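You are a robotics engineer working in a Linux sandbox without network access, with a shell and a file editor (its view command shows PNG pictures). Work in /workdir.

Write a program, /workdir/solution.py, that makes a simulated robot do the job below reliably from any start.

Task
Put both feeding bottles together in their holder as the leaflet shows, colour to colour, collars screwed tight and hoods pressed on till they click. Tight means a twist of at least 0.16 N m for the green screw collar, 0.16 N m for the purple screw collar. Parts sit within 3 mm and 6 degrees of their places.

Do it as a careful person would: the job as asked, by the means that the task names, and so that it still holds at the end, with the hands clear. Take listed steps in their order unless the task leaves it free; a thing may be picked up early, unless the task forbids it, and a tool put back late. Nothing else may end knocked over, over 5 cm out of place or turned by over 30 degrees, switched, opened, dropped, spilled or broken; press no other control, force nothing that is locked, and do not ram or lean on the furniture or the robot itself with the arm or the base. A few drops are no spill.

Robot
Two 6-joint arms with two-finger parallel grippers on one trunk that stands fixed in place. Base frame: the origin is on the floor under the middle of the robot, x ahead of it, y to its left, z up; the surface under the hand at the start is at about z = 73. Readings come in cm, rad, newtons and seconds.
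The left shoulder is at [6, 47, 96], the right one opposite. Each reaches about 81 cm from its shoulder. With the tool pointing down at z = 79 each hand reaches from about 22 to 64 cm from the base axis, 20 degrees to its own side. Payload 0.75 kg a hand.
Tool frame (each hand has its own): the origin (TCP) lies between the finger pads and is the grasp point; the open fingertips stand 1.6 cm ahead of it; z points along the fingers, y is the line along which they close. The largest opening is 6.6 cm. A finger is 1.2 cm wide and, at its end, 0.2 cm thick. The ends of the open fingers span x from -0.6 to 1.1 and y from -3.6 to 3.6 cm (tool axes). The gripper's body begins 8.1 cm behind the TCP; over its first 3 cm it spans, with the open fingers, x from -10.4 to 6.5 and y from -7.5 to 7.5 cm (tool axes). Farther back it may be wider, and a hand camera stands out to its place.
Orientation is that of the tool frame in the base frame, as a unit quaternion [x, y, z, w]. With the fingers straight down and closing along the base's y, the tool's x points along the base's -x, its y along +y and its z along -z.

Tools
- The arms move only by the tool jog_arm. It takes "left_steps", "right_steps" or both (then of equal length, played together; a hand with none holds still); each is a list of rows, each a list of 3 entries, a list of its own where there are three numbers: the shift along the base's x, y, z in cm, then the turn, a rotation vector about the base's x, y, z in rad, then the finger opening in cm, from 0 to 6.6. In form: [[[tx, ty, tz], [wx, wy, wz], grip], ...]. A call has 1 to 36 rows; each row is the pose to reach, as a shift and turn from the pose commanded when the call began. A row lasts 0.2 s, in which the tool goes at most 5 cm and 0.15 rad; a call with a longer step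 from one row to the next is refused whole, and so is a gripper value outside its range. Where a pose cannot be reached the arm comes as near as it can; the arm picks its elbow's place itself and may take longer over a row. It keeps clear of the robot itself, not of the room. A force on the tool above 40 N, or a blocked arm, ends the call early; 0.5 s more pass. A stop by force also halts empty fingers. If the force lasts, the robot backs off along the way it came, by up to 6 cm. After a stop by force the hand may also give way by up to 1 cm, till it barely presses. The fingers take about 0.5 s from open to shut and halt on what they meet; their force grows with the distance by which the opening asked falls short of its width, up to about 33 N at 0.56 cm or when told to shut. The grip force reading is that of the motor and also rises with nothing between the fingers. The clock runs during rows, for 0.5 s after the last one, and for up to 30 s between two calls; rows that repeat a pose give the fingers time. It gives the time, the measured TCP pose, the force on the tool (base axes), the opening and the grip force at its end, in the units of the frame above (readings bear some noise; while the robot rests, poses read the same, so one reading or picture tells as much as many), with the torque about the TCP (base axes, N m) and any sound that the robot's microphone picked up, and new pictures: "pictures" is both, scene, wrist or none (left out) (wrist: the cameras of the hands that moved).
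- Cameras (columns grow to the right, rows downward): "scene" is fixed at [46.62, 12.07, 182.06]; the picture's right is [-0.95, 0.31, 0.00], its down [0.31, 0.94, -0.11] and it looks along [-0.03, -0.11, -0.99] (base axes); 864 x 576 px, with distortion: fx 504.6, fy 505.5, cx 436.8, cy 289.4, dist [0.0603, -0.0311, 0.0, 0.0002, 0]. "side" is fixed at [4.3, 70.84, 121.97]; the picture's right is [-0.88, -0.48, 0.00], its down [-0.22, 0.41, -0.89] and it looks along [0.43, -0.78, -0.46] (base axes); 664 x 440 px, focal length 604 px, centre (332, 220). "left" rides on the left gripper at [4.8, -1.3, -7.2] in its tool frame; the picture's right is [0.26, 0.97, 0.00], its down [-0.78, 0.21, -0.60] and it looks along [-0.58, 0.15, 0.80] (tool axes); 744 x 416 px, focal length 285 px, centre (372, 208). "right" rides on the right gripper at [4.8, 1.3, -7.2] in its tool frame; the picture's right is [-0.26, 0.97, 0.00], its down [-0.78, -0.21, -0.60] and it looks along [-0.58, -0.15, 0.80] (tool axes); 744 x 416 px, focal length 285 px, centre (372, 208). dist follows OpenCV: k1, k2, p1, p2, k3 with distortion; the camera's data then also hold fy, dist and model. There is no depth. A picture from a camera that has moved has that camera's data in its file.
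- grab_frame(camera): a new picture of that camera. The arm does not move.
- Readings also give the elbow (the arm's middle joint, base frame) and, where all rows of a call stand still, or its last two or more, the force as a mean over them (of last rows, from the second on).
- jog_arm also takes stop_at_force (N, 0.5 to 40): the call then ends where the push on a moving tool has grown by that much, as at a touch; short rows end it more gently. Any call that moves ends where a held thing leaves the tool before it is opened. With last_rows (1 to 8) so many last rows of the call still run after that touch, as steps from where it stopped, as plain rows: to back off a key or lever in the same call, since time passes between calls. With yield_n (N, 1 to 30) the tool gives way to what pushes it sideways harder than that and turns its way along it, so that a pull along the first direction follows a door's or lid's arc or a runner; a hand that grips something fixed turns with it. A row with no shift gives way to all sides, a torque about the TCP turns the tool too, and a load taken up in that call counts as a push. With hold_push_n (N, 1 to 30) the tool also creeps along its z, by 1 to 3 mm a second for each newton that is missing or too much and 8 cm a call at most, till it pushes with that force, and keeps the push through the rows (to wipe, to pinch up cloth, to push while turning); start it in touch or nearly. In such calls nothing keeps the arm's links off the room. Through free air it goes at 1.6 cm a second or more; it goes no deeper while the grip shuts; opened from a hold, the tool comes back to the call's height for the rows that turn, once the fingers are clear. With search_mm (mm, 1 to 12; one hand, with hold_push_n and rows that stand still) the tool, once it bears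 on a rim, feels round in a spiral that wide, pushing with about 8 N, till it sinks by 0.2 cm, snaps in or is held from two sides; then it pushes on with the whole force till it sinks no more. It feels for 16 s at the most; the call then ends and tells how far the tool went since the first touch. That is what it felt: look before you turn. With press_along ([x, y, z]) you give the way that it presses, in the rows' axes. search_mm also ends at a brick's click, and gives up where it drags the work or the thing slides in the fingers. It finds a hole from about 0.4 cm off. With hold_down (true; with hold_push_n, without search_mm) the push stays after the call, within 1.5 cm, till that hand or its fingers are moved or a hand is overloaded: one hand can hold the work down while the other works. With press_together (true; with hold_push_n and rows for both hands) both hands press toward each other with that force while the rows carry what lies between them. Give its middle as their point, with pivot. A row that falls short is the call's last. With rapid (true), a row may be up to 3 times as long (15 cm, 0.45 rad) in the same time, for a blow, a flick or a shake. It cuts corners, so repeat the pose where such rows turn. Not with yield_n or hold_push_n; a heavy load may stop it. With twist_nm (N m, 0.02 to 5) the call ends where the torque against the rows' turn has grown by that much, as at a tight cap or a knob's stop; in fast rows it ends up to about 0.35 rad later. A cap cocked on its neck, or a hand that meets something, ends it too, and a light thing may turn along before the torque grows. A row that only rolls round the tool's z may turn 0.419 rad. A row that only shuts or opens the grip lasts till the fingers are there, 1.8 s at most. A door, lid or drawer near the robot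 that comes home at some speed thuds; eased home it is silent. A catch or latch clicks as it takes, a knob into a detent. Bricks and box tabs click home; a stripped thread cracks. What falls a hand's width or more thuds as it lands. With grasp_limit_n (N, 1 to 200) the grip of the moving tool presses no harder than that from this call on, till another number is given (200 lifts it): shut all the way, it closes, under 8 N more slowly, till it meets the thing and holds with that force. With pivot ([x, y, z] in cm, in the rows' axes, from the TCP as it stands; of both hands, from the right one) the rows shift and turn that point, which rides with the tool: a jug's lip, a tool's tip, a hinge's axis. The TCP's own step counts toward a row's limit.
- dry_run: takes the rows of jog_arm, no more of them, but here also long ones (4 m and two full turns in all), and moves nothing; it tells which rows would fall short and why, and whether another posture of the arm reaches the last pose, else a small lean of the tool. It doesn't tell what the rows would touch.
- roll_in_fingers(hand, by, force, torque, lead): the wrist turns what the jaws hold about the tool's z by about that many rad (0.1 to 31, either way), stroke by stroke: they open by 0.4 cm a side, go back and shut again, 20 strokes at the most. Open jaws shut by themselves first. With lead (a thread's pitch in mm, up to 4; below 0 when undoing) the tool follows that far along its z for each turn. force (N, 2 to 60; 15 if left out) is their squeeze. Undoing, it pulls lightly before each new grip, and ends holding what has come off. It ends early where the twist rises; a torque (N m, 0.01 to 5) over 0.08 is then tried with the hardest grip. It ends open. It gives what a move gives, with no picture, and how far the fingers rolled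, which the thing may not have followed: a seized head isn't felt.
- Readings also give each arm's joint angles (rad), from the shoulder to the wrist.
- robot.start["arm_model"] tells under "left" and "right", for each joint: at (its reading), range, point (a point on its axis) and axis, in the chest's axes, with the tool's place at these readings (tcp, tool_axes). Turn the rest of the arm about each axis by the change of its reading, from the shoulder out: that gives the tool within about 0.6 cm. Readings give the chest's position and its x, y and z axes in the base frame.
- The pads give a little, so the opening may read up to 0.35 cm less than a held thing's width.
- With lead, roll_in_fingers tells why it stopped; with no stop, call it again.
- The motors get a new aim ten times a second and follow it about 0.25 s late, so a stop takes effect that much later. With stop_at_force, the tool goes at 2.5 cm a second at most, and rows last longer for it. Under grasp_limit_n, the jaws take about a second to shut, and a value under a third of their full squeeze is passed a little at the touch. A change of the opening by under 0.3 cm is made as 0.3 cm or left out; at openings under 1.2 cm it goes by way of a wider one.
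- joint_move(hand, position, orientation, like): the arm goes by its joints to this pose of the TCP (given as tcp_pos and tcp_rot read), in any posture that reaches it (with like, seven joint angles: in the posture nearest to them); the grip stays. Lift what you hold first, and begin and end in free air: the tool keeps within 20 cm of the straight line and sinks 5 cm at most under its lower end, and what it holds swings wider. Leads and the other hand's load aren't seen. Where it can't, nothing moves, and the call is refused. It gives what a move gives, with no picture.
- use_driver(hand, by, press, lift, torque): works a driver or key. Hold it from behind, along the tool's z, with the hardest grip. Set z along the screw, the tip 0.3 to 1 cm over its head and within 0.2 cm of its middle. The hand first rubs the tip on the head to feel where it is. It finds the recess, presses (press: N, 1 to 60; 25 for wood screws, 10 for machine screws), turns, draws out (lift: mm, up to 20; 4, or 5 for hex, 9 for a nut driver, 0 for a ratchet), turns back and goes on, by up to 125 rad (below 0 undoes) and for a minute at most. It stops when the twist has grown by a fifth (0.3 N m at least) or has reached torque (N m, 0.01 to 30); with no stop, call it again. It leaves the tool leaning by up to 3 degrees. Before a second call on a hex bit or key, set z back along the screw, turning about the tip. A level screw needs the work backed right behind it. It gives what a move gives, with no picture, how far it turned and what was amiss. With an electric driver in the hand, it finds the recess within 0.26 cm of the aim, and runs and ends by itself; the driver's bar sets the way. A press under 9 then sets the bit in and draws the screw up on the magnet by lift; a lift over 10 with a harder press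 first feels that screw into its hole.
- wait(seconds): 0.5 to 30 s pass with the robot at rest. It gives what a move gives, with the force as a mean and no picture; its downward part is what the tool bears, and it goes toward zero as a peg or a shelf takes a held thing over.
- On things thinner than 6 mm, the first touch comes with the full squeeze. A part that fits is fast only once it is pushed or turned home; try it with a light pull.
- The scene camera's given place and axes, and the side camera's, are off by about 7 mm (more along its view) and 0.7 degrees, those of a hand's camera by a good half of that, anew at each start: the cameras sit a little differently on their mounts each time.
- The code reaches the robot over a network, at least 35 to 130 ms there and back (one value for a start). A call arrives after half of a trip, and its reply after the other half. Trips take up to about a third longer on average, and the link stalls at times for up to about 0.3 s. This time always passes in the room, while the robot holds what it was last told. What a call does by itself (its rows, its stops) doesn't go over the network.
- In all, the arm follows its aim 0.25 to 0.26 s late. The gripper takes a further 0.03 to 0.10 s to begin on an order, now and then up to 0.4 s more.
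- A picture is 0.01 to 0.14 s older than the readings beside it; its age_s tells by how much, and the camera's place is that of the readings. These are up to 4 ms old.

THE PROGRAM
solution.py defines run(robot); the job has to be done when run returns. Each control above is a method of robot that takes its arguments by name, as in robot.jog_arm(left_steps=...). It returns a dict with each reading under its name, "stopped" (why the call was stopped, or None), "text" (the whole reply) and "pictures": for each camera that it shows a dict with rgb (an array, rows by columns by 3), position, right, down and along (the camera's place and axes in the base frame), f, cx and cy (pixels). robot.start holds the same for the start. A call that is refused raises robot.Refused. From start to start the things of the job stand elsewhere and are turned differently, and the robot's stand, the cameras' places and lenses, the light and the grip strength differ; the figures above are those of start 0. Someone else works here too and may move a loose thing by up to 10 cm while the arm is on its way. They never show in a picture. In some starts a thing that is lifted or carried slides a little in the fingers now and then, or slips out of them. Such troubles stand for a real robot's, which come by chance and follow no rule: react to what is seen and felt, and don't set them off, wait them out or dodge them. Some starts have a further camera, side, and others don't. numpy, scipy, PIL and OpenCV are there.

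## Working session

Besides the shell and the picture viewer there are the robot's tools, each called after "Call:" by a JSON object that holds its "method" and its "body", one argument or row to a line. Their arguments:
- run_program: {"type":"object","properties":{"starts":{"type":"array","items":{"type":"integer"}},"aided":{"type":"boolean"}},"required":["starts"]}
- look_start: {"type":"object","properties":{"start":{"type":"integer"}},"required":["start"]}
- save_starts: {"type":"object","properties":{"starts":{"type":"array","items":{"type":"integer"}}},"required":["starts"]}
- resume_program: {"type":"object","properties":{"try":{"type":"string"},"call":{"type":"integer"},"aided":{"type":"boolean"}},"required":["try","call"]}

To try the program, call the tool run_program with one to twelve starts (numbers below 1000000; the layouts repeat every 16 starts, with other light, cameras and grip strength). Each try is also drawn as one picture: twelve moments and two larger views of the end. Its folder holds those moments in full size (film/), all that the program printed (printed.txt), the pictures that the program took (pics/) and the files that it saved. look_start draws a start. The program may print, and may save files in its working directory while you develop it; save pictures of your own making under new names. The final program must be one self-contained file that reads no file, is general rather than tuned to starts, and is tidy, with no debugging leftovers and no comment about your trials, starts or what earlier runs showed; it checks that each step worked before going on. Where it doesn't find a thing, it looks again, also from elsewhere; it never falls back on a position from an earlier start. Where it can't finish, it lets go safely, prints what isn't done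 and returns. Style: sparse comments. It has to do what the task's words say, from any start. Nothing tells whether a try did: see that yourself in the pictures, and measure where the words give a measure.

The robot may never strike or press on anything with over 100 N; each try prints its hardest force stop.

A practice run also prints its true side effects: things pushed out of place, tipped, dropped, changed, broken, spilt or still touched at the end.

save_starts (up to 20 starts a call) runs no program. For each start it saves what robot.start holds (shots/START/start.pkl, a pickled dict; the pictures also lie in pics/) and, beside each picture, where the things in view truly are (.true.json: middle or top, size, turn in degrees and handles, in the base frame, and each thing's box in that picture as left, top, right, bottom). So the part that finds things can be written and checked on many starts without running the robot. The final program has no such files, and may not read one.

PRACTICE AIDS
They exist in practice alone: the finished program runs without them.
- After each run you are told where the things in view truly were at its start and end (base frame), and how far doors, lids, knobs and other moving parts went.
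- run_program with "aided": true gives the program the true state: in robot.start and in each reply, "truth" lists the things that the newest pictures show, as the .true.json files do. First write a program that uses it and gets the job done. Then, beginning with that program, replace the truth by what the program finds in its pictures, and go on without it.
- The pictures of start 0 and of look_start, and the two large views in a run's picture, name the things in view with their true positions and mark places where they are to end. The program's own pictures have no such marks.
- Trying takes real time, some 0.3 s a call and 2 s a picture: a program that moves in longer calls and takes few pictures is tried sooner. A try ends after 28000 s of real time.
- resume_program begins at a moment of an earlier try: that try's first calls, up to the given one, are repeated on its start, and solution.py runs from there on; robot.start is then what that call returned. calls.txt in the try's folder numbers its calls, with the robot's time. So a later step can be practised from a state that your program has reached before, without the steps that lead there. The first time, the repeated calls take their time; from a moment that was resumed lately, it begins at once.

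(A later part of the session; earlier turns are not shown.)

```bash
cd /workdir; cat src/4_arm* src/5_world*
```

```text
# ---------------------------------------------------------------- arms

UPPER_ARM, FOREARM, HAND = np.array([5.955, 0, 30]), 30.0, 19.97
REACH = 59.5
LOW = np.array([-1.9, -1.3, 0.3, -1.7, 0.35, -2.9])
HIGH = np.array([1.9, 1.15, 2.8, 1.7, 2.1, 2.9])
STIFFNESS = np.array([200, 200, 200, 150, 150, 20.0])
ARM_DOUBT = np.array([.015, .01, .01, .04, .04, .04, .4, .4, .5, .007, .007, .007, .4, .3, .5, .005, .005, .005])


class Arm:
    """One arm. Its unknowns are six joint offsets, the pose of its foot and that of its camera."""

    def __init__(self, robot, name):
        self.robot, self.name = robot, name
        self.side = 1 if name == 'left' else -1
        self.shoulder = np.array([6, 47 * self.side, 96.0])
        self.signs = np.array([-1, 1, 1, -1, 1, -1]) if name == 'left' else np.ones(6)
        self.errors = np.zeros(18)
        self.home = np.array([0, -0.65, 2.2, 0, 1.5, 0])
        self.opening, self.synced, self.heard, self.held, self.grip, self.view = 6.6, False, '', None, None, None
        self.lost = False
        # Friction acts as play: command minus reading = centre + direction * half width.
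        self.play = np.array([[0, 4], [-12, 12], [0, 10], [0, 5], [0, 4], [0, 4]]) * 1e-3
        self.play_doubt = np.array([np.diag([1e-4, (0.4 * w) ** 2]) for w in self.play[:, 1]])
        self.read(robot.start)
        self.command, self.anchor = self.q, self.q
        self.mount = inverse(self.forward(self.q)) @ camera_pose(robot.start['pictures'][name])

    def read(self, reply):
        self.q = np.delete(reply[self.name + '_joint angles'], 2) * self.signs
        self.refine(pose(Rotation.from_quat(reply[self.name + '_tcp_rot']).as_matrix(), reply[self.name + '_tcp_pos']), 1e-3)
        self.width = reply[self.name + '_width']
        self.force = np.array(reply[self.name + '_force'])
        self.moment = np.array(reply[self.name + '_moment'])
        self.heard += ' '.join(line for line in reply['text'].splitlines() if line.startswith('heard'))

    def refine(self, T, angle_noise):
        """Poses are read more finely than joint angles."""
        noise = np.repeat([0.01, angle_noise], 3)
        J, miss = self.jacobian(self.q) / noise[:, None], difference(T, self.forward(self.q)) / noise
        self.q = self.q + np.linalg.solve(J.T @ J + np.eye(6) / 0.001 ** 2, J.T @ miss)

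    def frames(self, q):
        R = [turn(2, q[..., 0])]
        for j, axis in enumerate((1, 1, 2, 1, 2), 1):
            R.append(R[-1] @ turn(axis, q[..., j]))
        elbow = self.shoulder + R[1] @ UPPER_ARM
        return R, elbow, elbow + FOREARM * R[2][..., 2]

    def forward(self, q):
        R, _, wrist = self.frames(q)
        return pose(R[5], wrist + HAND * R[5][..., 2])

    def jacobian(self, q):
        R, elbow, wrist = self.frames(q)
        axes = np.array([r[:, k] for r, k in zip(R, (2, 1, 1, 2, 1, 2))])
        pivots = np.array([self.shoulder, self.shoulder, elbow, wrist, wrist, wrist])
        return np.c_[np.cross(axes, wrist + HAND * R[5][:, 2] - pivots), axes].T

    def foot(self, errors):
        return shift(self.shoulder) @ from_twist(errors[..., 6:12]) @ shift(-self.shoulder)

    def tool(self, q=None, errors=None):
        errors = self.errors if errors is None else errors
        return self.foot(errors) @ self.forward((self.q if q is None else q) + errors[..., :6])

    def camera(self, q, errors):
        return self.tool(q, errors) @ self.mount @ from_twist(errors[..., 12:])

    def solve(self, T):
        """Joint readings that put the tool at T, and the room left to the limits (below 0: out of reach)."""
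        T = inverse(self.foot(self.errors)) @ T
        R = T[..., :3, :3]
        wrist = T[..., :3, 3] - HAND * R[..., 2] - self.shoulder
        upper, crook = norm(UPPER_ARM), np.arctan2(UPPER_ARM[0], UPPER_ARM[2])
        d = np.clip(norm(wrist), 5, upper + FOREARM - 0.1)
        swing = np.arctan2(wrist[..., 1], wrist[..., 0])
        rise = np.arctan2(norm(wrist[..., :2]), wrist[..., 2]) - crook
        rise = rise - np.arccos((upper ** 2 + d ** 2 - FOREARM ** 2) / (2 * upper * d))
        bend = np.pi + crook - np.arccos((upper ** 2 + FOREARM ** 2 - d ** 2) / (2 * upper * FOREARM))
        M = np.swapaxes(turn(2, swing) @ turn(1, rise + bend), -1, -2) @ R
        q = np.stack([swing, rise, bend, np.arctan2(M[..., 1, 2], M[..., 0, 2]), np.arccos(np.clip(M[..., 2, 2], -1, 1)),
                      np.arctan2(M[..., 2, 1], -M[..., 2, 0])], -1) - self.errors[:6]
        return q, np.minimum(np.minimum(q - LOW, HIGH - q).min(-1), (REACH - norm(wrist)) / 10)

    def bearing(self, point):
        return np.arctan2(point[..., 1] - self.shoulder[1], point[..., 0] - self.shoulder[0])

    def downward(self, point, roll=0.0, lean=0.0):
        return turn(2, self.bearing(point)) @ turn(1, -np.asarray(lean)) @ turn(2, roll) @ turn(1, np.pi)

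    def sync(self):
        """Rows count from the commanded pose, which a stop leaves unknown; a joint move sets it anew."""
        T = self.forward(self.q)
        try:
            reply = self.robot.joint_move(hand=self.name, position=T[:3, 3].tolist(),
                                          orientation=Rotation.from_matrix(T[:3, :3]).as_quat().tolist(),
                                          like=np.insert(self.q * self.signs, 2, 0).tolist())
        except self.robot.Refused:
            return
        self.command, self.synced = self.q.copy(), not reply['stopped']
        self.read(reply)

    def send(self, commands, **options):
        path = [self.command]
        for command in commands:
            stride = to_twist(inverse(self.forward(path[-1])) @ self.forward(command))
            count = int(max(norm(stride[:3]) / 4.5, norm(stride[3:]) / 0.135)) + 1
            path += list(np.linspace(path[-1], command, count + 1)[1:])
        for first in range(1, len(path), 36):
            start, poses = self.forward(self.command), self.forward(np.array(path[first:first + 36]))
            rows = [[(T[:3, 3] - start[:3, 3]).tolist(), rotvec(T[:3, :3] @ start[:3, :3].T).tolist(), self.opening]
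                    for T in poses]
            reply = self.robot.jog_arm(**{self.name + '_steps': rows}, **options)
            self.read(reply)
            self.command = path[first:first + 36][-1]
            if reply['stopped']:
                self.lost = 'left the tool' in reply['stopped']
                self.command, self.synced = self.q.copy(), 'now the measured one' in reply['stopped']
                raise Trouble(f"the {self.name} arm {reply['stopped']}")

    def drive(self, path, free=True):
        """Follow joint readings, leading each joint by its play; in free air the play is learnt."""
        q, start, command, way, commands = self.q, self.q, self.command, np.zeros(6), []
        for target in path:
            moves = abs(target - q) > 0.0012
            way = np.where(moves, np.sign(target - q), way)
            command = np.where(moves, target + self.play[:, 0] + way * self.play[:, 1], command)
            q = np.where(moves, target, q)
            commands.append(command)
        self.send(commands + commands[-1:])
        self.play_doubt[:, 0, 0] += 0.0005 ** 2 + (0.01 * norm((q - start)[1:5])) ** 2
        for j in np.flatnonzero(way * free):
            h, P = np.array([1, way[j]]), self.play_doubt[j]
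            gain = P @ h / (h @ P @ h + 0.002 ** 2)
            self.play[j] += gain * (self.command[j] - self.q[j] - h @ self.play[j])
            self.play_doubt[j] -= np.outer(gain, h @ P)

    def follow(self, corners, speed=3.5):
        """Run through joint postures with a soft start and end."""
        corners = np.array(corners)
        strides = to_twist(inverse(self.forward(corners[:-1])) @ self.forward(corners[1:]))
        effort = np.maximum(norm(strides[:, :3]) / speed, norm(strides[:, 3:]) / 0.11)
        effort = np.r_[0, np.cumsum(np.maximum(effort, abs(np.diff(corners, axis=0)).max(1) / 0.2) + 1e-6)]
        t = np.linspace(0, 1, int(effort[-1] * 1.2) + 2)[1:]
        t = (t - 0.5 * np.sin(2 * np.pi * t) / (2 * np.pi)) * effort[-1]
        self.drive(np.stack([np.interp(t, effort, column) for column in corners.T], 1))

    def line(self, T, count):
        start, t = self.tool(), np.arange(1, count + 1)[:, None] / count
        R = rot(t * rotvec(T[:3, :3] @ start[:3, :3].T)) @ start[:3, :3]
        path, room = self.solve(pose(R, start[:3, 3] + t * (T[:3, 3] - start[:3, 3])))
        if room[-1] < -0.08 or abs(np.diff(np.r_[[self.q], path], axis=0)).max() > 1:
            raise Trouble(f'the {self.name} arm cannot reach')
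        return path

    def move(self, T, speed=1.2, free=True):
        away = to_twist(inverse(self.tool()) @ T)
        self.drive(self.line(T, int(max(norm(away[:3]) / speed, norm(away[3:]) / 0.06)) + 1), free)

    def settle(self, T, point=np.zeros(3), tolerance=0.06):
        """Bring a point that rides with the tool to its place, stirring as few joints as will do."""
        weights = np.array([1, 1, 0.3, 4, 4, 1.5])
        subsets = (np.arange(1, 64)[:, None] >> np.arange(6) & 1).astype(bool)
        for _ in range(8):
            now, J = self.tool(), self.jacobian(self.q + self.errors[:6])
            miss = np.r_[(apply(T, point) - apply(now, point))[0], rotvec(T[:3, :3] @ now[:3, :3].T)]
            if norm(miss[:2]) < tolerance and abs(miss[2]) < 0.15 and norm(miss[3:]) < 0.02:
                return
            J[:3] += np.cross(J[3:].T, now[:3, :3] @ point).T
            A = (J * weights[:, None]) * subsets[:, None]
            steps = np.linalg.solve(A.transpose(0, 2, 1) @ A + 0.5 * np.eye(6), (miss * weights @ A)[..., None])
            cost = (((A @ steps)[..., 0] - miss * weights) ** 2).sum(1) + (A ** 2).sum((1, 2)) * 0.0015 ** 2
            cost += 1e3 * (subsets & (abs(steps[..., 0]) < 0.0013)).any(1)
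            if cost.min() > 1e3:
                return
            self.drive([self.q + steps[cost.argmin(), :, 0]])

    def press(self, force):
        """Change the downward push to about this force, without pushing sideways."""
        change = np.clip(force - self.force[2], -25, 10)
        self.send([self.command - self.jacobian(self.q + self.errors[:6])[2] * change / 100 / STIFFNESS] * 2)

    def roll(self, angle):
        self.send([self.command + [0, 0, 0, 0, 0, angle]] * 2)

    def reload(self, heavy):
        """A load that is taken up or set down shifts the play."""
        self.play_doubt[1:5, 0, 0] += (0.01 if heavy else 0.001) ** 2

    def jaws(self, opening, force=200):
        self.opening = opening
        self.send([self.command] * 4, grasp_limit_n=force)



# ---------------------------------------------------------------- the world

SETS = ('green', 'purple')
ORDER = ('bottle', 'vent', 'teat', 'collar', 'hood')
PLAIN_FIRST = ('holder', 'board', 'leaflet', 'bottle', 'vent', 'collar', 'hood', 'teat')
SCENE_DOUBT = [0.6, 0.6, 1.2, 0.012, 0.012, 0.012]
SHAKE = [0.025, 0.025, 0.025, 0.001, 0.001, 0.001]
NUDGE = np.array([0.3, 0.3, 0, 0, 0, 0])
EPS = 1e-5


def motion(poses, point):
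    """The twists about a point that lead from the first pose to each of the slightly changed others."""
    D = poses[1:] @ inverse(poses[0])
    return np.c_[apply(D, point)[:, 0] - point, rotvec(D[:, :3, :3])].T / EPS


def nudged(x):
    return x + EPS * np.eye(len(x) + 1, len(x), -1)


class World:
    """What is known of arms, cameras and things, with one covariance over all their errors."""

    def __init__(self, robot):
        self.robot, self.balances = robot, {}
        self.arms = [Arm(robot, 'left'), Arm(robot, 'right')]
        self.leaflet = Thing('leaflet', 'white', [Piece(SHAPES['card'], 'white', CARD),
                                                  Piece(SHAPES['prop'], None, shift(9.65 * X))])
        self.holder = Thing('holder', 'white', [Piece(SHAPES['plate'], 'white', pose())] +
                            [Piece(SHAPES['ring'], colour, shift(place)) for colour, place in RINGS.items()])
        self.boards = [Thing('board', 'bamboo') for _ in SETS]
        self.parts = {(kind, colour): Thing(kind, {'vent': 'blue', 'teat': 'amber'}.get(kind, colour))
                      for kind in ORDER for colour in SETS}
        self.things = [self.leaflet, self.holder, *self.boards, *self.parts.values()]
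        self.arms[0].slot, self.arms[1].slot, self.scene_slot, self.shake_slot = (
            slice(0, 18), slice(18, 36), slice(36, 42), slice(42, 48))
        for i, thing in enumerate(self.things):
            thing.slot = slice(48 + 6 * i, 54 + 6 * i)
        self.P = np.diag(np.r_[ARM_DOUBT, ARM_DOUBT, SCENE_DOUBT, np.zeros(6 + 6 * len(self.things))] ** 2)
        self.scene_errors, self.shake, self.table, self.mounted = np.zeros(6), np.zeros(6), None, []

    def known(self, *but):
        return [thing for thing in self.things if thing.T is not None and thing not in but]

    def forget(self, slot, doubt):
        self.P[slot], self.P[:, slot] = 0, 0
        self.P[slot, slot] = np.diag(np.square(doubt))

    def loosen(self, thing, doubt):
        self.P[thing.slot, thing.slot] += np.diag(np.square(doubt))

    def update(self, G, weight, pull):
        PG = self.P @ G.T
        K = PG @ np.linalg.inv(np.eye(len(G)) + weight @ G @ PG)
        self.P -= K @ weight @ PG.T
        self.P = (self.P + self.P.T) / 2
        x = K @ pull
        for arm in self.arms:
            arm.errors = arm.errors + x[arm.slot]
        self.scene_errors, self.shake = self.scene_errors + x[self.scene_slot], self.shake + x[self.shake_slot]
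        for thing in self.known():
            thing.T = thing.moved(thing.T, x[thing.slot])

    def carry(self, arm):
        """Move the held thing along with the tool."""
        if arm.held:
            errors, thing = nudged(arm.errors), arm.held
            D = arm.tool(arm.q, errors) @ inverse(arm.tool(arm.anchor, errors))
            thing.T, F = D[0] @ thing.T, np.eye(len(self.P))
            F[thing.slot, thing.slot] = np.kron(np.eye(2), D[0, :3, :3])
            F[thing.slot, arm.slot] = motion(D, thing.centre())
            self.P = F @ self.P @ F.T
        arm.anchor = arm.q

    def let_slide(self, arm):
        """Allow for the held thing's sliding down or outward, and its pivoting between the pads."""
        slot, (_, across, along) = arm.held.slot, arm.tool()[:3, :3].T
        ways = np.array([np.r_[0.4 * Z, 0 * Z], np.r_[0.4 * along, 0 * Z], np.r_[0 * Z, 0.03 * across]])
        self.P[slot, slot] += ways.T @ ways
        self.loosen(arm.held, [0.03, 0.03, 0, 0.003, 0.003, 0.003])
        if arm.held.kind == 'teat':
            arm.held.squash(across, min(arm.width / 2.89, 1))

    def picture(self, arm=None):
        name = arm.name if arm else 'scene'
        return self.open(self.robot.grab_frame(camera=name)['pictures'][name], arm)

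    def open(self, picture, arm):
        view = View(picture, self.balances.setdefault(arm, []), not (arm and arm.held))
        view.arm, view.given, self.shake = arm, view.T, np.zeros(6)
        self.forget(self.shake_slot, SHAKE)
        if arm:
            arm.refine(view.given @ inverse(arm.mount), 2e-4)
            self.carry(arm)
            arm.view = view
            if arm.held:
                self.let_slide(arm)
        self.aim(view)
        return view

    def aim(self, view):
        shake = from_twist(nudged(self.shake))
        if view.arm:
            view.slot, poses = view.arm.slot, view.arm.camera(view.arm.q, nudged(view.arm.errors))
        else:
            view.slot, poses = self.scene_slot, view.given @ from_twist(nudged(self.scene_errors))
        view.T, view.changes = poses[0] @ shake[0], ((view.slot, poses), (self.shake_slot, poses[0] @ shake))

    def link(self, view, thing):
        """How the errors move a thing against the camera, and the noise of a fit that no picture averages out."""
        G, ray = np.zeros((6, len(self.P))), thing.centre() - view.T[:3, 3]
        G[:, thing.slot] = np.eye(6)
        for slot, poses in view.changes:
            G[:, slot] = -motion(poses, thing.centre())
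        pixel, size = 1 / view.scale(thing.centre()), thing.size
        noise = np.zeros((6, 6))
        noise[:3, :3] = (0.01 + 0.25 * pixel) ** 2 * np.eye(3) + np.outer(ray, ray) * ((0.012 + 0.25 * pixel) / size) ** 2
        noise[3:, 3:] = ((0.025 + 0.5 * pixel) / size) ** 2 * np.eye(3)
        return G, noise

    def measure(self, view, thing, mark, slack=np.zeros(6)):
        """Fit a thing where it is expected and learn from it; slack allows for its having moved."""
        G, noise = self.link(view, thing)
        doubt = G @ self.P @ G.T + noise + np.diag(np.square(slack))
        fit = view.fit(thing, thing.T, doubt, self.known(thing))
        if fit is None or fit.share < 0.25:
            return None
        if fit.score < mark or fit.twist @ np.linalg.solve(doubt, fit.twist) > 18:
            return False
        self.loosen(thing, slack)
        damp = np.linalg.inv(np.eye(6) + fit.weight @ noise)
        self.update(G, damp @ fit.weight, damp @ fit.pull)
        self.aim(view)
        return True

    def observe(self, view, but=()):
        """Learn from all that the picture shows, the plainest things first. Returns what became of each."""
        order = sorted(self.known(*but), key=lambda thing: PLAIN_FIRST.index(thing.kind))
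        seen = dict.fromkeys(order, False)
        for mark in (0.65, 0.5, 0.33):
            if mark > 0.4 or any(seen.values()):
                seen.update({thing: self.measure(view, thing, mark) for thing in order if seen[thing] is False})
        return seen

    def map_table(self, view):
        wood = np.uint8(view.from_above(view.maps['wood'], TABLE) > 0.5)
        wood = cv2.morphologyEx(wood, cv2.MORPH_OPEN, np.ones((13, 13)))
        contours = cv2.findContours(wood, cv2.RETR_EXTERNAL, cv2.CHAIN_APPROX_SIMPLE)[0]
        contour = np.concatenate([c for c in contours if cv2.contourArea(c) >= 0.2 * max(map(cv2.contourArea, contours))])
        top = np.pad(cv2.fillConvexPoly(np.zeros_like(wood), cv2.convexHull(contour), 1)[1:-1, 1:-1], 1)
        self.table = cv2.distanceTransform(top, cv2.DIST_L2, 5) * CELL

    def inland(self, points):
        """How far points lie within the table's edge."""
        cells = np.clip((points - PLAN[0, 0])[..., :2] / CELL, 0, np.array(self.table.shape) - 1).astype(int)
        return self.table[cells[..., 0], cells[..., 1]]

    def ground(self, point):
        on_board = [board.distance(np.r_[point[:2], TABLE + 0.3][None]) < 0 for board in self.boards if board.T is not None]
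        return TABLE + 0.8 * np.any(on_board)

    def seeds(self, view, thing):
        free = 1 - view.covered([other for other in self.known(thing) if other.kind != 'board' or thing.kind == 'board'])
        colours, height, radius = SEEDS[thing.kind]
        eye = view.T[:3, 3]
        on_table = self.inland(eye + (PLAN - eye) * (eye[2] - TABLE) / max(eye[2] - TABLE - height, 1)) > 0
        plans = [view.from_above(view.maps[colour or thing.colour] * free, TABLE + height) * on_table for colour in colours]
        near, wide = ([cv2.GaussianBlur(plan, (0, 0), k * radius / CELL) for plan in plans] for k in (1, 2))
        density = np.min(np.subtract(near, wide), 0)
        density *= np.min([norm(PLAN[..., :2] - arm.shoulder[:2]) for arm in self.arms], 0) < (80 if thing.kind in RESTS else 110)
        peaks = np.argwhere((density == cv2.dilate(density, np.ones((9, 9)))) & (density > max(0.2 * density.max(), 0.02)))
        return [PLAN[i, j] for i, j in sorted(peaks, key=lambda peak: -density[tuple(peak)])[:5]]

    def candidates(self, view, thing):
        """Fits of a thing all over the picture, in each way that it can rest."""
        doubt, others = LOOSE.get(thing.kind, LOOSE['part']), self.known(thing)
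        yaws = {'leaflet': range(-40, 41, 20), 'board': range(0, 180, 20)}.get(thing.kind, range(0, 360, 24))
        for seed in self.seeds(view, thing):
            ground = self.ground(seed) if thing.kind in RESTS else TABLE
            poses = [thing.resting(seed, np.radians(tilt), np.radians(yaw), ground) for tilt in RESTS.get(thing.kind, [0])
                     for yaw in (yaws if tilt % 180 or thing.kind not in RESTS else [0])]
            spread = np.eye(2) * (0.8 * doubt[0] * view.scale(thing.centre(poses[0]))) ** 2
            contrast = [view.slide(view.outline(thing, T, []), spread)[1] for T in poses]
            for k in {0, *np.argsort(contrast)[-3:]}:
                fit = view.fit(thing, poses[k], np.diag(doubt ** 2), others)
                yield fit and view.fit(thing, fit.T, np.diag((doubt / 3) ** 2), others)

    def adopt(self, view, thing, fits, mark):
        """Take the best of some fits as the thing's new pose, if it beats the mark."""
        fits = [fit for fit in fits if fit and fit.share > 0.3 and fit.score > 0.3]
        merits = [view.merit(thing, fit) for fit in fits]
        if not fits or max(merits) < mark:
            return False
        before, thing.T = thing.T, fits[np.argmax(merits)].T
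        self.forget(thing.slot, LOOSE.get(thing.kind, LOOSE['part']) * [3, 3, 1, 1, 1, 1])
        self.measure(view, thing, 0.3)
        for bottle in self.mounted if thing is self.holder else []:
            bottle.T = thing.T @ inverse(before) @ bottle.T
            self.loosen(bottle, NUDGE)
        return True

    def search(self, view, thing):
        return self.adopt(view, thing, self.candidates(view, thing), 0.25)

    def inspect(self, view, thing, roam=True):
        """Make sure of one thing, which may have moved or been misjudged. Returns whether it was seen."""
        if thing in self.mounted:
            return self.measure(view, thing, 0.3) or self.measure(view, thing, 0.33, NUDGE)
        G, noise = self.link(view, thing)
        others, doubt = self.known(thing), LOOSE.get(thing.kind, LOOSE['part']) / 2
        near = view.fit(thing, thing.T, G @ self.P @ G.T + noise, others)
        mark = max(view.merit(thing, near) + 0.1, 0.35) if near else 0.35
        tilts = [0 * X, X, -X, Y, -Y] if thing.kind in RESTS and mark < 0.85 else [0 * X]
        fits = [view.fit(thing, thing.moved(thing.T, np.r_[0, 0, 0, 0.3 * tilt]), np.diag(doubt ** 2), others)
                for tilt in tilts]
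        if roam and (not near or near.score < 0.55):
            fits += self.candidates(view, thing)
        return (self.adopt(view, thing, fits, mark) or self.measure(view, thing, 0.33)
                or self.measure(view, thing, 0.33, doubt / 2))

    def level(self, thing, height):
        """Learn from a thing's standing flat at a known height."""
        G = np.zeros((3, len(self.P)))
        G[:, thing.slot] = np.eye(6)[2:5]
        weight = np.diag(1 / np.square([0.04, 0.004, 0.004]))
        self.update(G, weight, weight @ np.r_[height - thing.T[2, 3], np.cross(thing.T[:3, 2], Z)[:2]])

    def add_pegs(self, view):
        """Each board has a peg in one corner. Count one wherever the corner is not seen to be bare."""
        parts = self.known(*self.boards)
        doubtful = np.maximum(view.covered(parts), cv2.dilate(ramp(view.light, 0.6, 0.4), np.ones((3, 3))))
        for board in set(self.boards) & set(self.known()):
            board.pieces = board.pieces[:1]
            for corner in np.stack(grid([-6, 6], [-6, 6], [3.8]), 1):
                top = apply(board.T, corner)
                taken = any(part.distance(top - 2 * Z) < 0 for part in parts if part.kind != 'vent')
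                if view.sample(doubtful, view.project(top)[None]) > 0.5 and not taken:
                    board.pieces.append(Piece(SHAPES['peg'], None, shift(corner * [1, 1, 0])))
```

```bash
cd /workdir; cat src/6_plan*
```

```text
# ---------------------------------------------------------------- planning

# A grip: height of the fingertips on the part, width there, opening before and in the grip, force, range of lean, cost.
Grip = namedtuple('Grip', 'tip width opening shut force least most cost')
GRIPS = {
    'holder': [Grip(1.6, 4.65, 6.6, 0, 200, 0, 20, 0)],
    'bottle': [Grip(6.3, 4.8, 6.6, 0, 200, 0, 60, 0), Grip(4.6, 4.8, 6.6, 0, 200, 30, 180, 0.3)],
    'vent': [Grip(7.8, 1.1, 4.8, 0, 20, 0, 60, 0), Grip(4.0, 0.75, 3.0, 0, 20, 55, 125, 5)],
    'teat': [Grip(0.55, 2.65, 5.0, 2.4, 2, 0, 130, 0), Grip(0.8, 2.65, 5.0, 2.4, 2, 0, 130, 2)],
    'collar': [Grip(0.35, 4.85, 6.6, 0, 200, 0, 180, 0), Grip(0.75, 4.85, 6.6, 0, 200, 0, 60, 2)],
    'hood': [Grip(0.4, 4.8, 6.6, 0, 200, 0, 180, 0), Grip(0.8, 4.8, 6.6, 0, 200, 0, 60, 2)],
}
# A seat: height of the part's foot over its base, of the narrow passage over the seat, and of free air.
Seat = namedtuple('Seat', 'height rim clear')
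SEATS = {'bottle': Seat(1.1, 2.25, 4.5), 'vent': Seat(3.6, 0.7, 9), 'teat': Seat(11.1, 1.4, 3.5),
         'collar': Seat(10.05, 1.3, 6.8), 'hood': Seat(11.8, 0.6, 5.2), None: Seat(0, 0, 3)}
PAD = np.array([0.3, 0, 0.85])
BACK = 7.0
SPINS = pose(turn(2, np.radians(np.arange(0, 360, 15))))
LEANS = np.array([*range(-175, -45, 10), *range(-45, 45, 5), *range(45, 180, 10)])
RAISES = np.array([[0, 0, 0, 0, 0, 0], [0, -0.1, 0, 0, 0.05, 0], [0, -0.22, 0, 0, 0.15, 0], [0, -0.45, 0.2, 0, 0.2, 0],
                   [0, -0.75, 0.45, 0, 0.2, 0]])

Plan = namedtuple('Plan', 'cost arm grip grasp goal')


def hand_points(opening):
    z, across, outer, side = grid([1.6, 0.5, -1, -3, -5.5], [-1, 1], [0, 1], [-1, 1])
    fingers = np.c_[0.3 + across * (0.55 + 0.24 * (1.6 - z)), side * (opening / 2 + outer * (0.25 + 0.4 * (1.6 - z))), z]
    boxes = [(np.linspace(-10.4, 6.5, 6), np.linspace(-7.5, 7.5, 5), [-8.1]), ([3.3, 6.3], [-2.8, 0, 2.8], [-6.5]),
             ([-13.5, 7], np.linspace(-7.5, 7.5, 4), [-11.5, -17])]
    return np.concatenate([fingers] + [np.stack(grid(*box), 1) for box in boxes])


def spins(kind):
    return SPINS if kind in RESTS else SPINS[:1]


@cache
def grasps(kind):
    """The ways to hold a thing: tool poses in its frame, in each turn about its axis, with grips and costs."""
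    ways = []
    for grip in GRIPS[kind]:
        leans = np.radians(LEANS[(abs(LEANS) >= grip.least) & (abs(LEANS) <= grip.most)])
        twists = ([0], [0]) if kind in RESTS else ([-np.pi / 2, np.pi / 2], np.linspace(-0.2, 0.2, 7))
        for lean, roll, cant in zip(*grid(leans, *twists)):
            height = grip.tip + max(0.75 * np.cos(lean) + 0.7 * abs(np.sin(lean)), 0.7)
            R = turn(2, roll) @ turn(1, np.pi + lean) @ turn(0, cant)
            ways.append((lift(height) @ pose(R) @ shift(-PAD), grip, grip.cost + 3 * lean ** 2 + 80 * cant ** 2))
    poses, grips, costs = zip(*ways)
    return spins(kind) @ np.array(poses)[:, None], grips, np.array(costs)


class Planner(World):
    """Chooses grasps, places and paths that are in reach and clear of everything known."""

    def clearance(self, points, but, floor=1):
        """The least gap of each set of points. Height over the table and boards counts floor times."""
        gaps = np.minimum(floor * (points[..., 2] - TABLE - 0.1), SHAPES['stand'].distance(points))
        for thing in self.known(*but):
            for shape, _, offset in thing.pieces:
                at = thing.T @ offset
                near = norm(points - at[:3, 3]) < shape.radius + shape.high + 4
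                local = apply(inverse(at), points[near])
                over = floor * (local[:, 2] - 0.9) if shape is SHAPES['board'] else -np.inf
                gaps[near] = np.minimum(gaps[near], np.maximum(shape.distance(local), over))
        return gaps.min(-1)

    def rate(self, arm, tools, opening, rise, but):
        """The cost of working at each tool pose, which is left backwards and upwards."""
        stations = np.array([tools @ shift(-BACK * Z), tools @ shift(-BACK / 2 * Z), tools, lift(rise) @ tools])
        q, room = arm.solve(stations)
        room, cost = room.min(0), np.full(tools.shape[:-2], np.inf)
        fine = room > 0.02
        if fine.any():
            gap = self.clearance(apply(stations[:, fine], hand_points(opening)), but, floor=8).min(0)
            q = q[0, fine]
            cost[fine] = (np.where(gap > 0.25, 2 * np.maximum(2 - gap, 0) ** 2, np.inf) + 0.05 / room[fine]
                          + 0.4 * q[:, 3] ** 2 + 0.03 * q[:, 5] ** 2 + 0.2 * np.minimum(norm(q - arm.q), 1.5))
        return cost

    def options(self, thing, T, base=None):
        """The cost of holding a thing that is at T, on a base or on the table, for each arm, grasp and turn."""
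        tools, rise = T @ grasps(thing.kind)[0], SEATS[base and thing.kind].clear
        return np.array([self.rate(arm, tools, GRIPS[thing.kind][0].opening, rise, [thing, base]) for arm in self.arms])

    def join(self, thing, start, end, goal):
        poses, grips, costs = grasps(thing.kind)
        total = costs + start.min(2) + end.min(2)
        arm, way = np.unravel_index(total.argmin(), total.shape)
        return Plan(total.min(), self.arms[arm], grips[way], poses[way, start[arm, way].argmin()], goal)

    def plan(self, thing, goals, base=None):
        """The best way to the first of some goals that can be reached; for a part, else to a rest on the way."""
        start, plans = self.options(thing, thing.T, base if base and base.distance(thing.centre()[None]) < 2 else None), []
        if not np.isfinite(start.min()):
            return None
        for goal in goals:
            end = self.options(thing, goal, base)
            direct = self.join(thing, start, end, goal)
            if np.isfinite(direct.cost):
                return direct
        for rest in self.rests(thing, goal) if base else []:
            between = self.options(thing, rest)
            first, second = self.join(thing, start, between, rest), self.join(thing, between, end, goal)
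            plans.append(first._replace(cost=first.cost + min(second.cost, 100 + 10 * tilt_of(rest))))
            if sum(plan.cost < 100 for plan in plans) > 6:
                break
        return min((plan for plan in plans if np.isfinite(plan.cost)), key=lambda plan: plan.cost, default=None)

    def roomy(self, thing, poses, gap):
        """Which of these poses put a thing well on the table and apart from all others."""
        points = apply(poses, thing.skin())
        points[..., 2] = TABLE + 0.5
        return (self.inland(points).min(-1) > 4) & (self.clearance(points, [thing], floor=100) > gap)

    def rests(self, thing, goal):
        """Poses at free places on the table, handy for the arm that is nearest to the goal."""
        arm = self.nearest(goal[:3, 3])
        spots = np.stack(grid(np.arange(30, 66, 2.0), np.arange(-64, 65, 2.0), [0]), 1)
        cost = abs(norm((spots - arm.shoulder)[:, :2]) - 48) + 0.15 * norm((spots - thing.centre())[:, :2])
        cost[~self.roomy(thing, np.array([thing.resting(spot, 0, 0, TABLE) for spot in spots]), 4.5)] = np.inf
        for _ in range(6):
            if np.isfinite(cost.min()):
                spot = spots[cost.argmin()]
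                cost[norm(spots - spot) < 9] = np.inf
                poses = np.array([thing.resting(spot, np.radians(tilt), yaw, TABLE) for tilt in RESTS[thing.kind][:2]
                                  for yaw in (np.arange(10) * np.pi / 5 if tilt else [0]) if tilt or thing.kind != 'vent'])
                yield from poses[self.roomy(thing, poses, 2)]

    def nearest(self, point):
        return min(self.arms, key=lambda arm: norm((point - arm.shoulder)[:2]))

    def holder_goals(self):
        """Places for the holder from which each arm reaches its ring, the best first. None where it may stay."""
        dx, dy, yaw = grid(np.arange(-24, 25, 1.5), np.arange(-24, 25, 1.5), np.radians(np.arange(-180, 180, 10)))
        poses = self.holder.moved(self.holder.T, np.c_[dx, dy, np.zeros((len(dx), 3)), yaw])
        rings = apply(poses, np.array(list(RINGS.values())))
        away = np.array([norm((rings - arm.shoulder)[..., :2]) for arm in self.arms])
        own, change = away[[0, 1], :, [0, 1]].T, 0.06 * np.hypot(dx, dy) + 0.5 * abs(yaw)
        cost = (0.03 * np.maximum(own - 55, 0) ** 2 + 3 * np.maximum(away.min(0) - 56, 0)).sum(1) + change
        cost += 1.5 * (change > 0.01)
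        best = np.argsort(cost)[:6000]
        best = best[cost[best] < cost[change.argmin()]]
        return poses[best][self.roomy(self.holder, poses[best], 1.5)][:200:10]

    def route(self, arm, q):
        """Postures that lead to q, raised as far as is needed to keep hand and load clear."""
        self.carry(arm)
        points = hand_points(max(arm.width, arm.opening))
        if arm.held:
            points = np.r_[points, apply(inverse(arm.tool()) @ arm.held.T, arm.held.skin())]
        routes = []
        for first, second in zip(*grid(*[range(len(RAISES))] * 2)):
            corners = [arm.q, np.clip(arm.q + RAISES[first], LOW, HIGH + 0.2) if first else arm.q,
                       np.clip(q + RAISES[second], LOW, HIGH + 0.2), q]
            path = np.concatenate([np.linspace(a, b, 2 + int(abs(b - a)[:5].max() / 0.04 + abs(b - a)[5] / 0.2))
                                   for a, b in zip(corners, corners[1:])])
            swept = apply(arm.tool(path), points)
            gaps, steps = self.clearance(swept, [arm.held]), norm(np.diff(swept, axis=0)).max(1)
            cost = (np.maximum(3.5 - gaps[1:], 0) ** 3 * steps).sum() + 0.3 * steps.sum()
            routes.append((gaps.min() < min(gaps[0], gaps[-1], 1) - 0.3, cost, path))
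        blocked, _, path = min(routes, key=lambda route: route[:2])
        if blocked:
            raise Trouble(f'the {arm.name} arm has no free way')
        return path

    def overlook(self, arm, point, roll, lean=0.0):
        """A posture from which the hand camera sees a place on the table, or None."""
        R = arm.downward(point, roll, np.arange(lean, 1, 0.05))
        tools = pose(R, point - R @ (arm.mount[:3, 3] + [-9, 0, 28]))
        tools[:, 2, 3] = np.maximum(tools[:, 2, 3], 94)
        q, room = arm.solve(tools)
        fine = (room > 0) & (self.clearance(apply(tools, hand_points(6.6)), []) > 4)
        return q[fine.argmax()] if fine.any() else None

    def vantage(self, arm, thing, tool):
        """A posture near a tool pose from which the camera sees a thing aslant, past the fingers and their load."""
        view, load = arm.view, [arm.held] if arm.held else []
        offsets = np.stack(grid(np.arange(-9, 10, 3.0), np.arange(-9, 10, 3.0), [0, 2, 5]), 1)
        tools, points = shift(offsets) @ tool, hand_points(arm.width)
        if load:
            points = np.r_[points, apply(inverse(arm.tool()) @ arm.held.T, arm.held.skin())]
        q, room = arm.solve(tools)
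        pixels = view.project(apply(arm.tool() @ inverse(tools) @ thing.T, thing.skin()))
        shown = view.inside(pixels) * (1 - view.sample(np.maximum(view.robot, view.covered(load)), pixels))
        slant = norm(unit((tools @ arm.mount)[:, :3, 3] - thing.centre())[:, :2])
        merit = shown.mean(1) + 0.5 * np.minimum(slant, 0.6) - 0.012 * norm(offsets)
        merit -= 10 * (room < 0.01) + 5 * np.maximum(1.5 - self.clearance(apply(tools, points), load), 0)
        return q[merit.argmax()]
```

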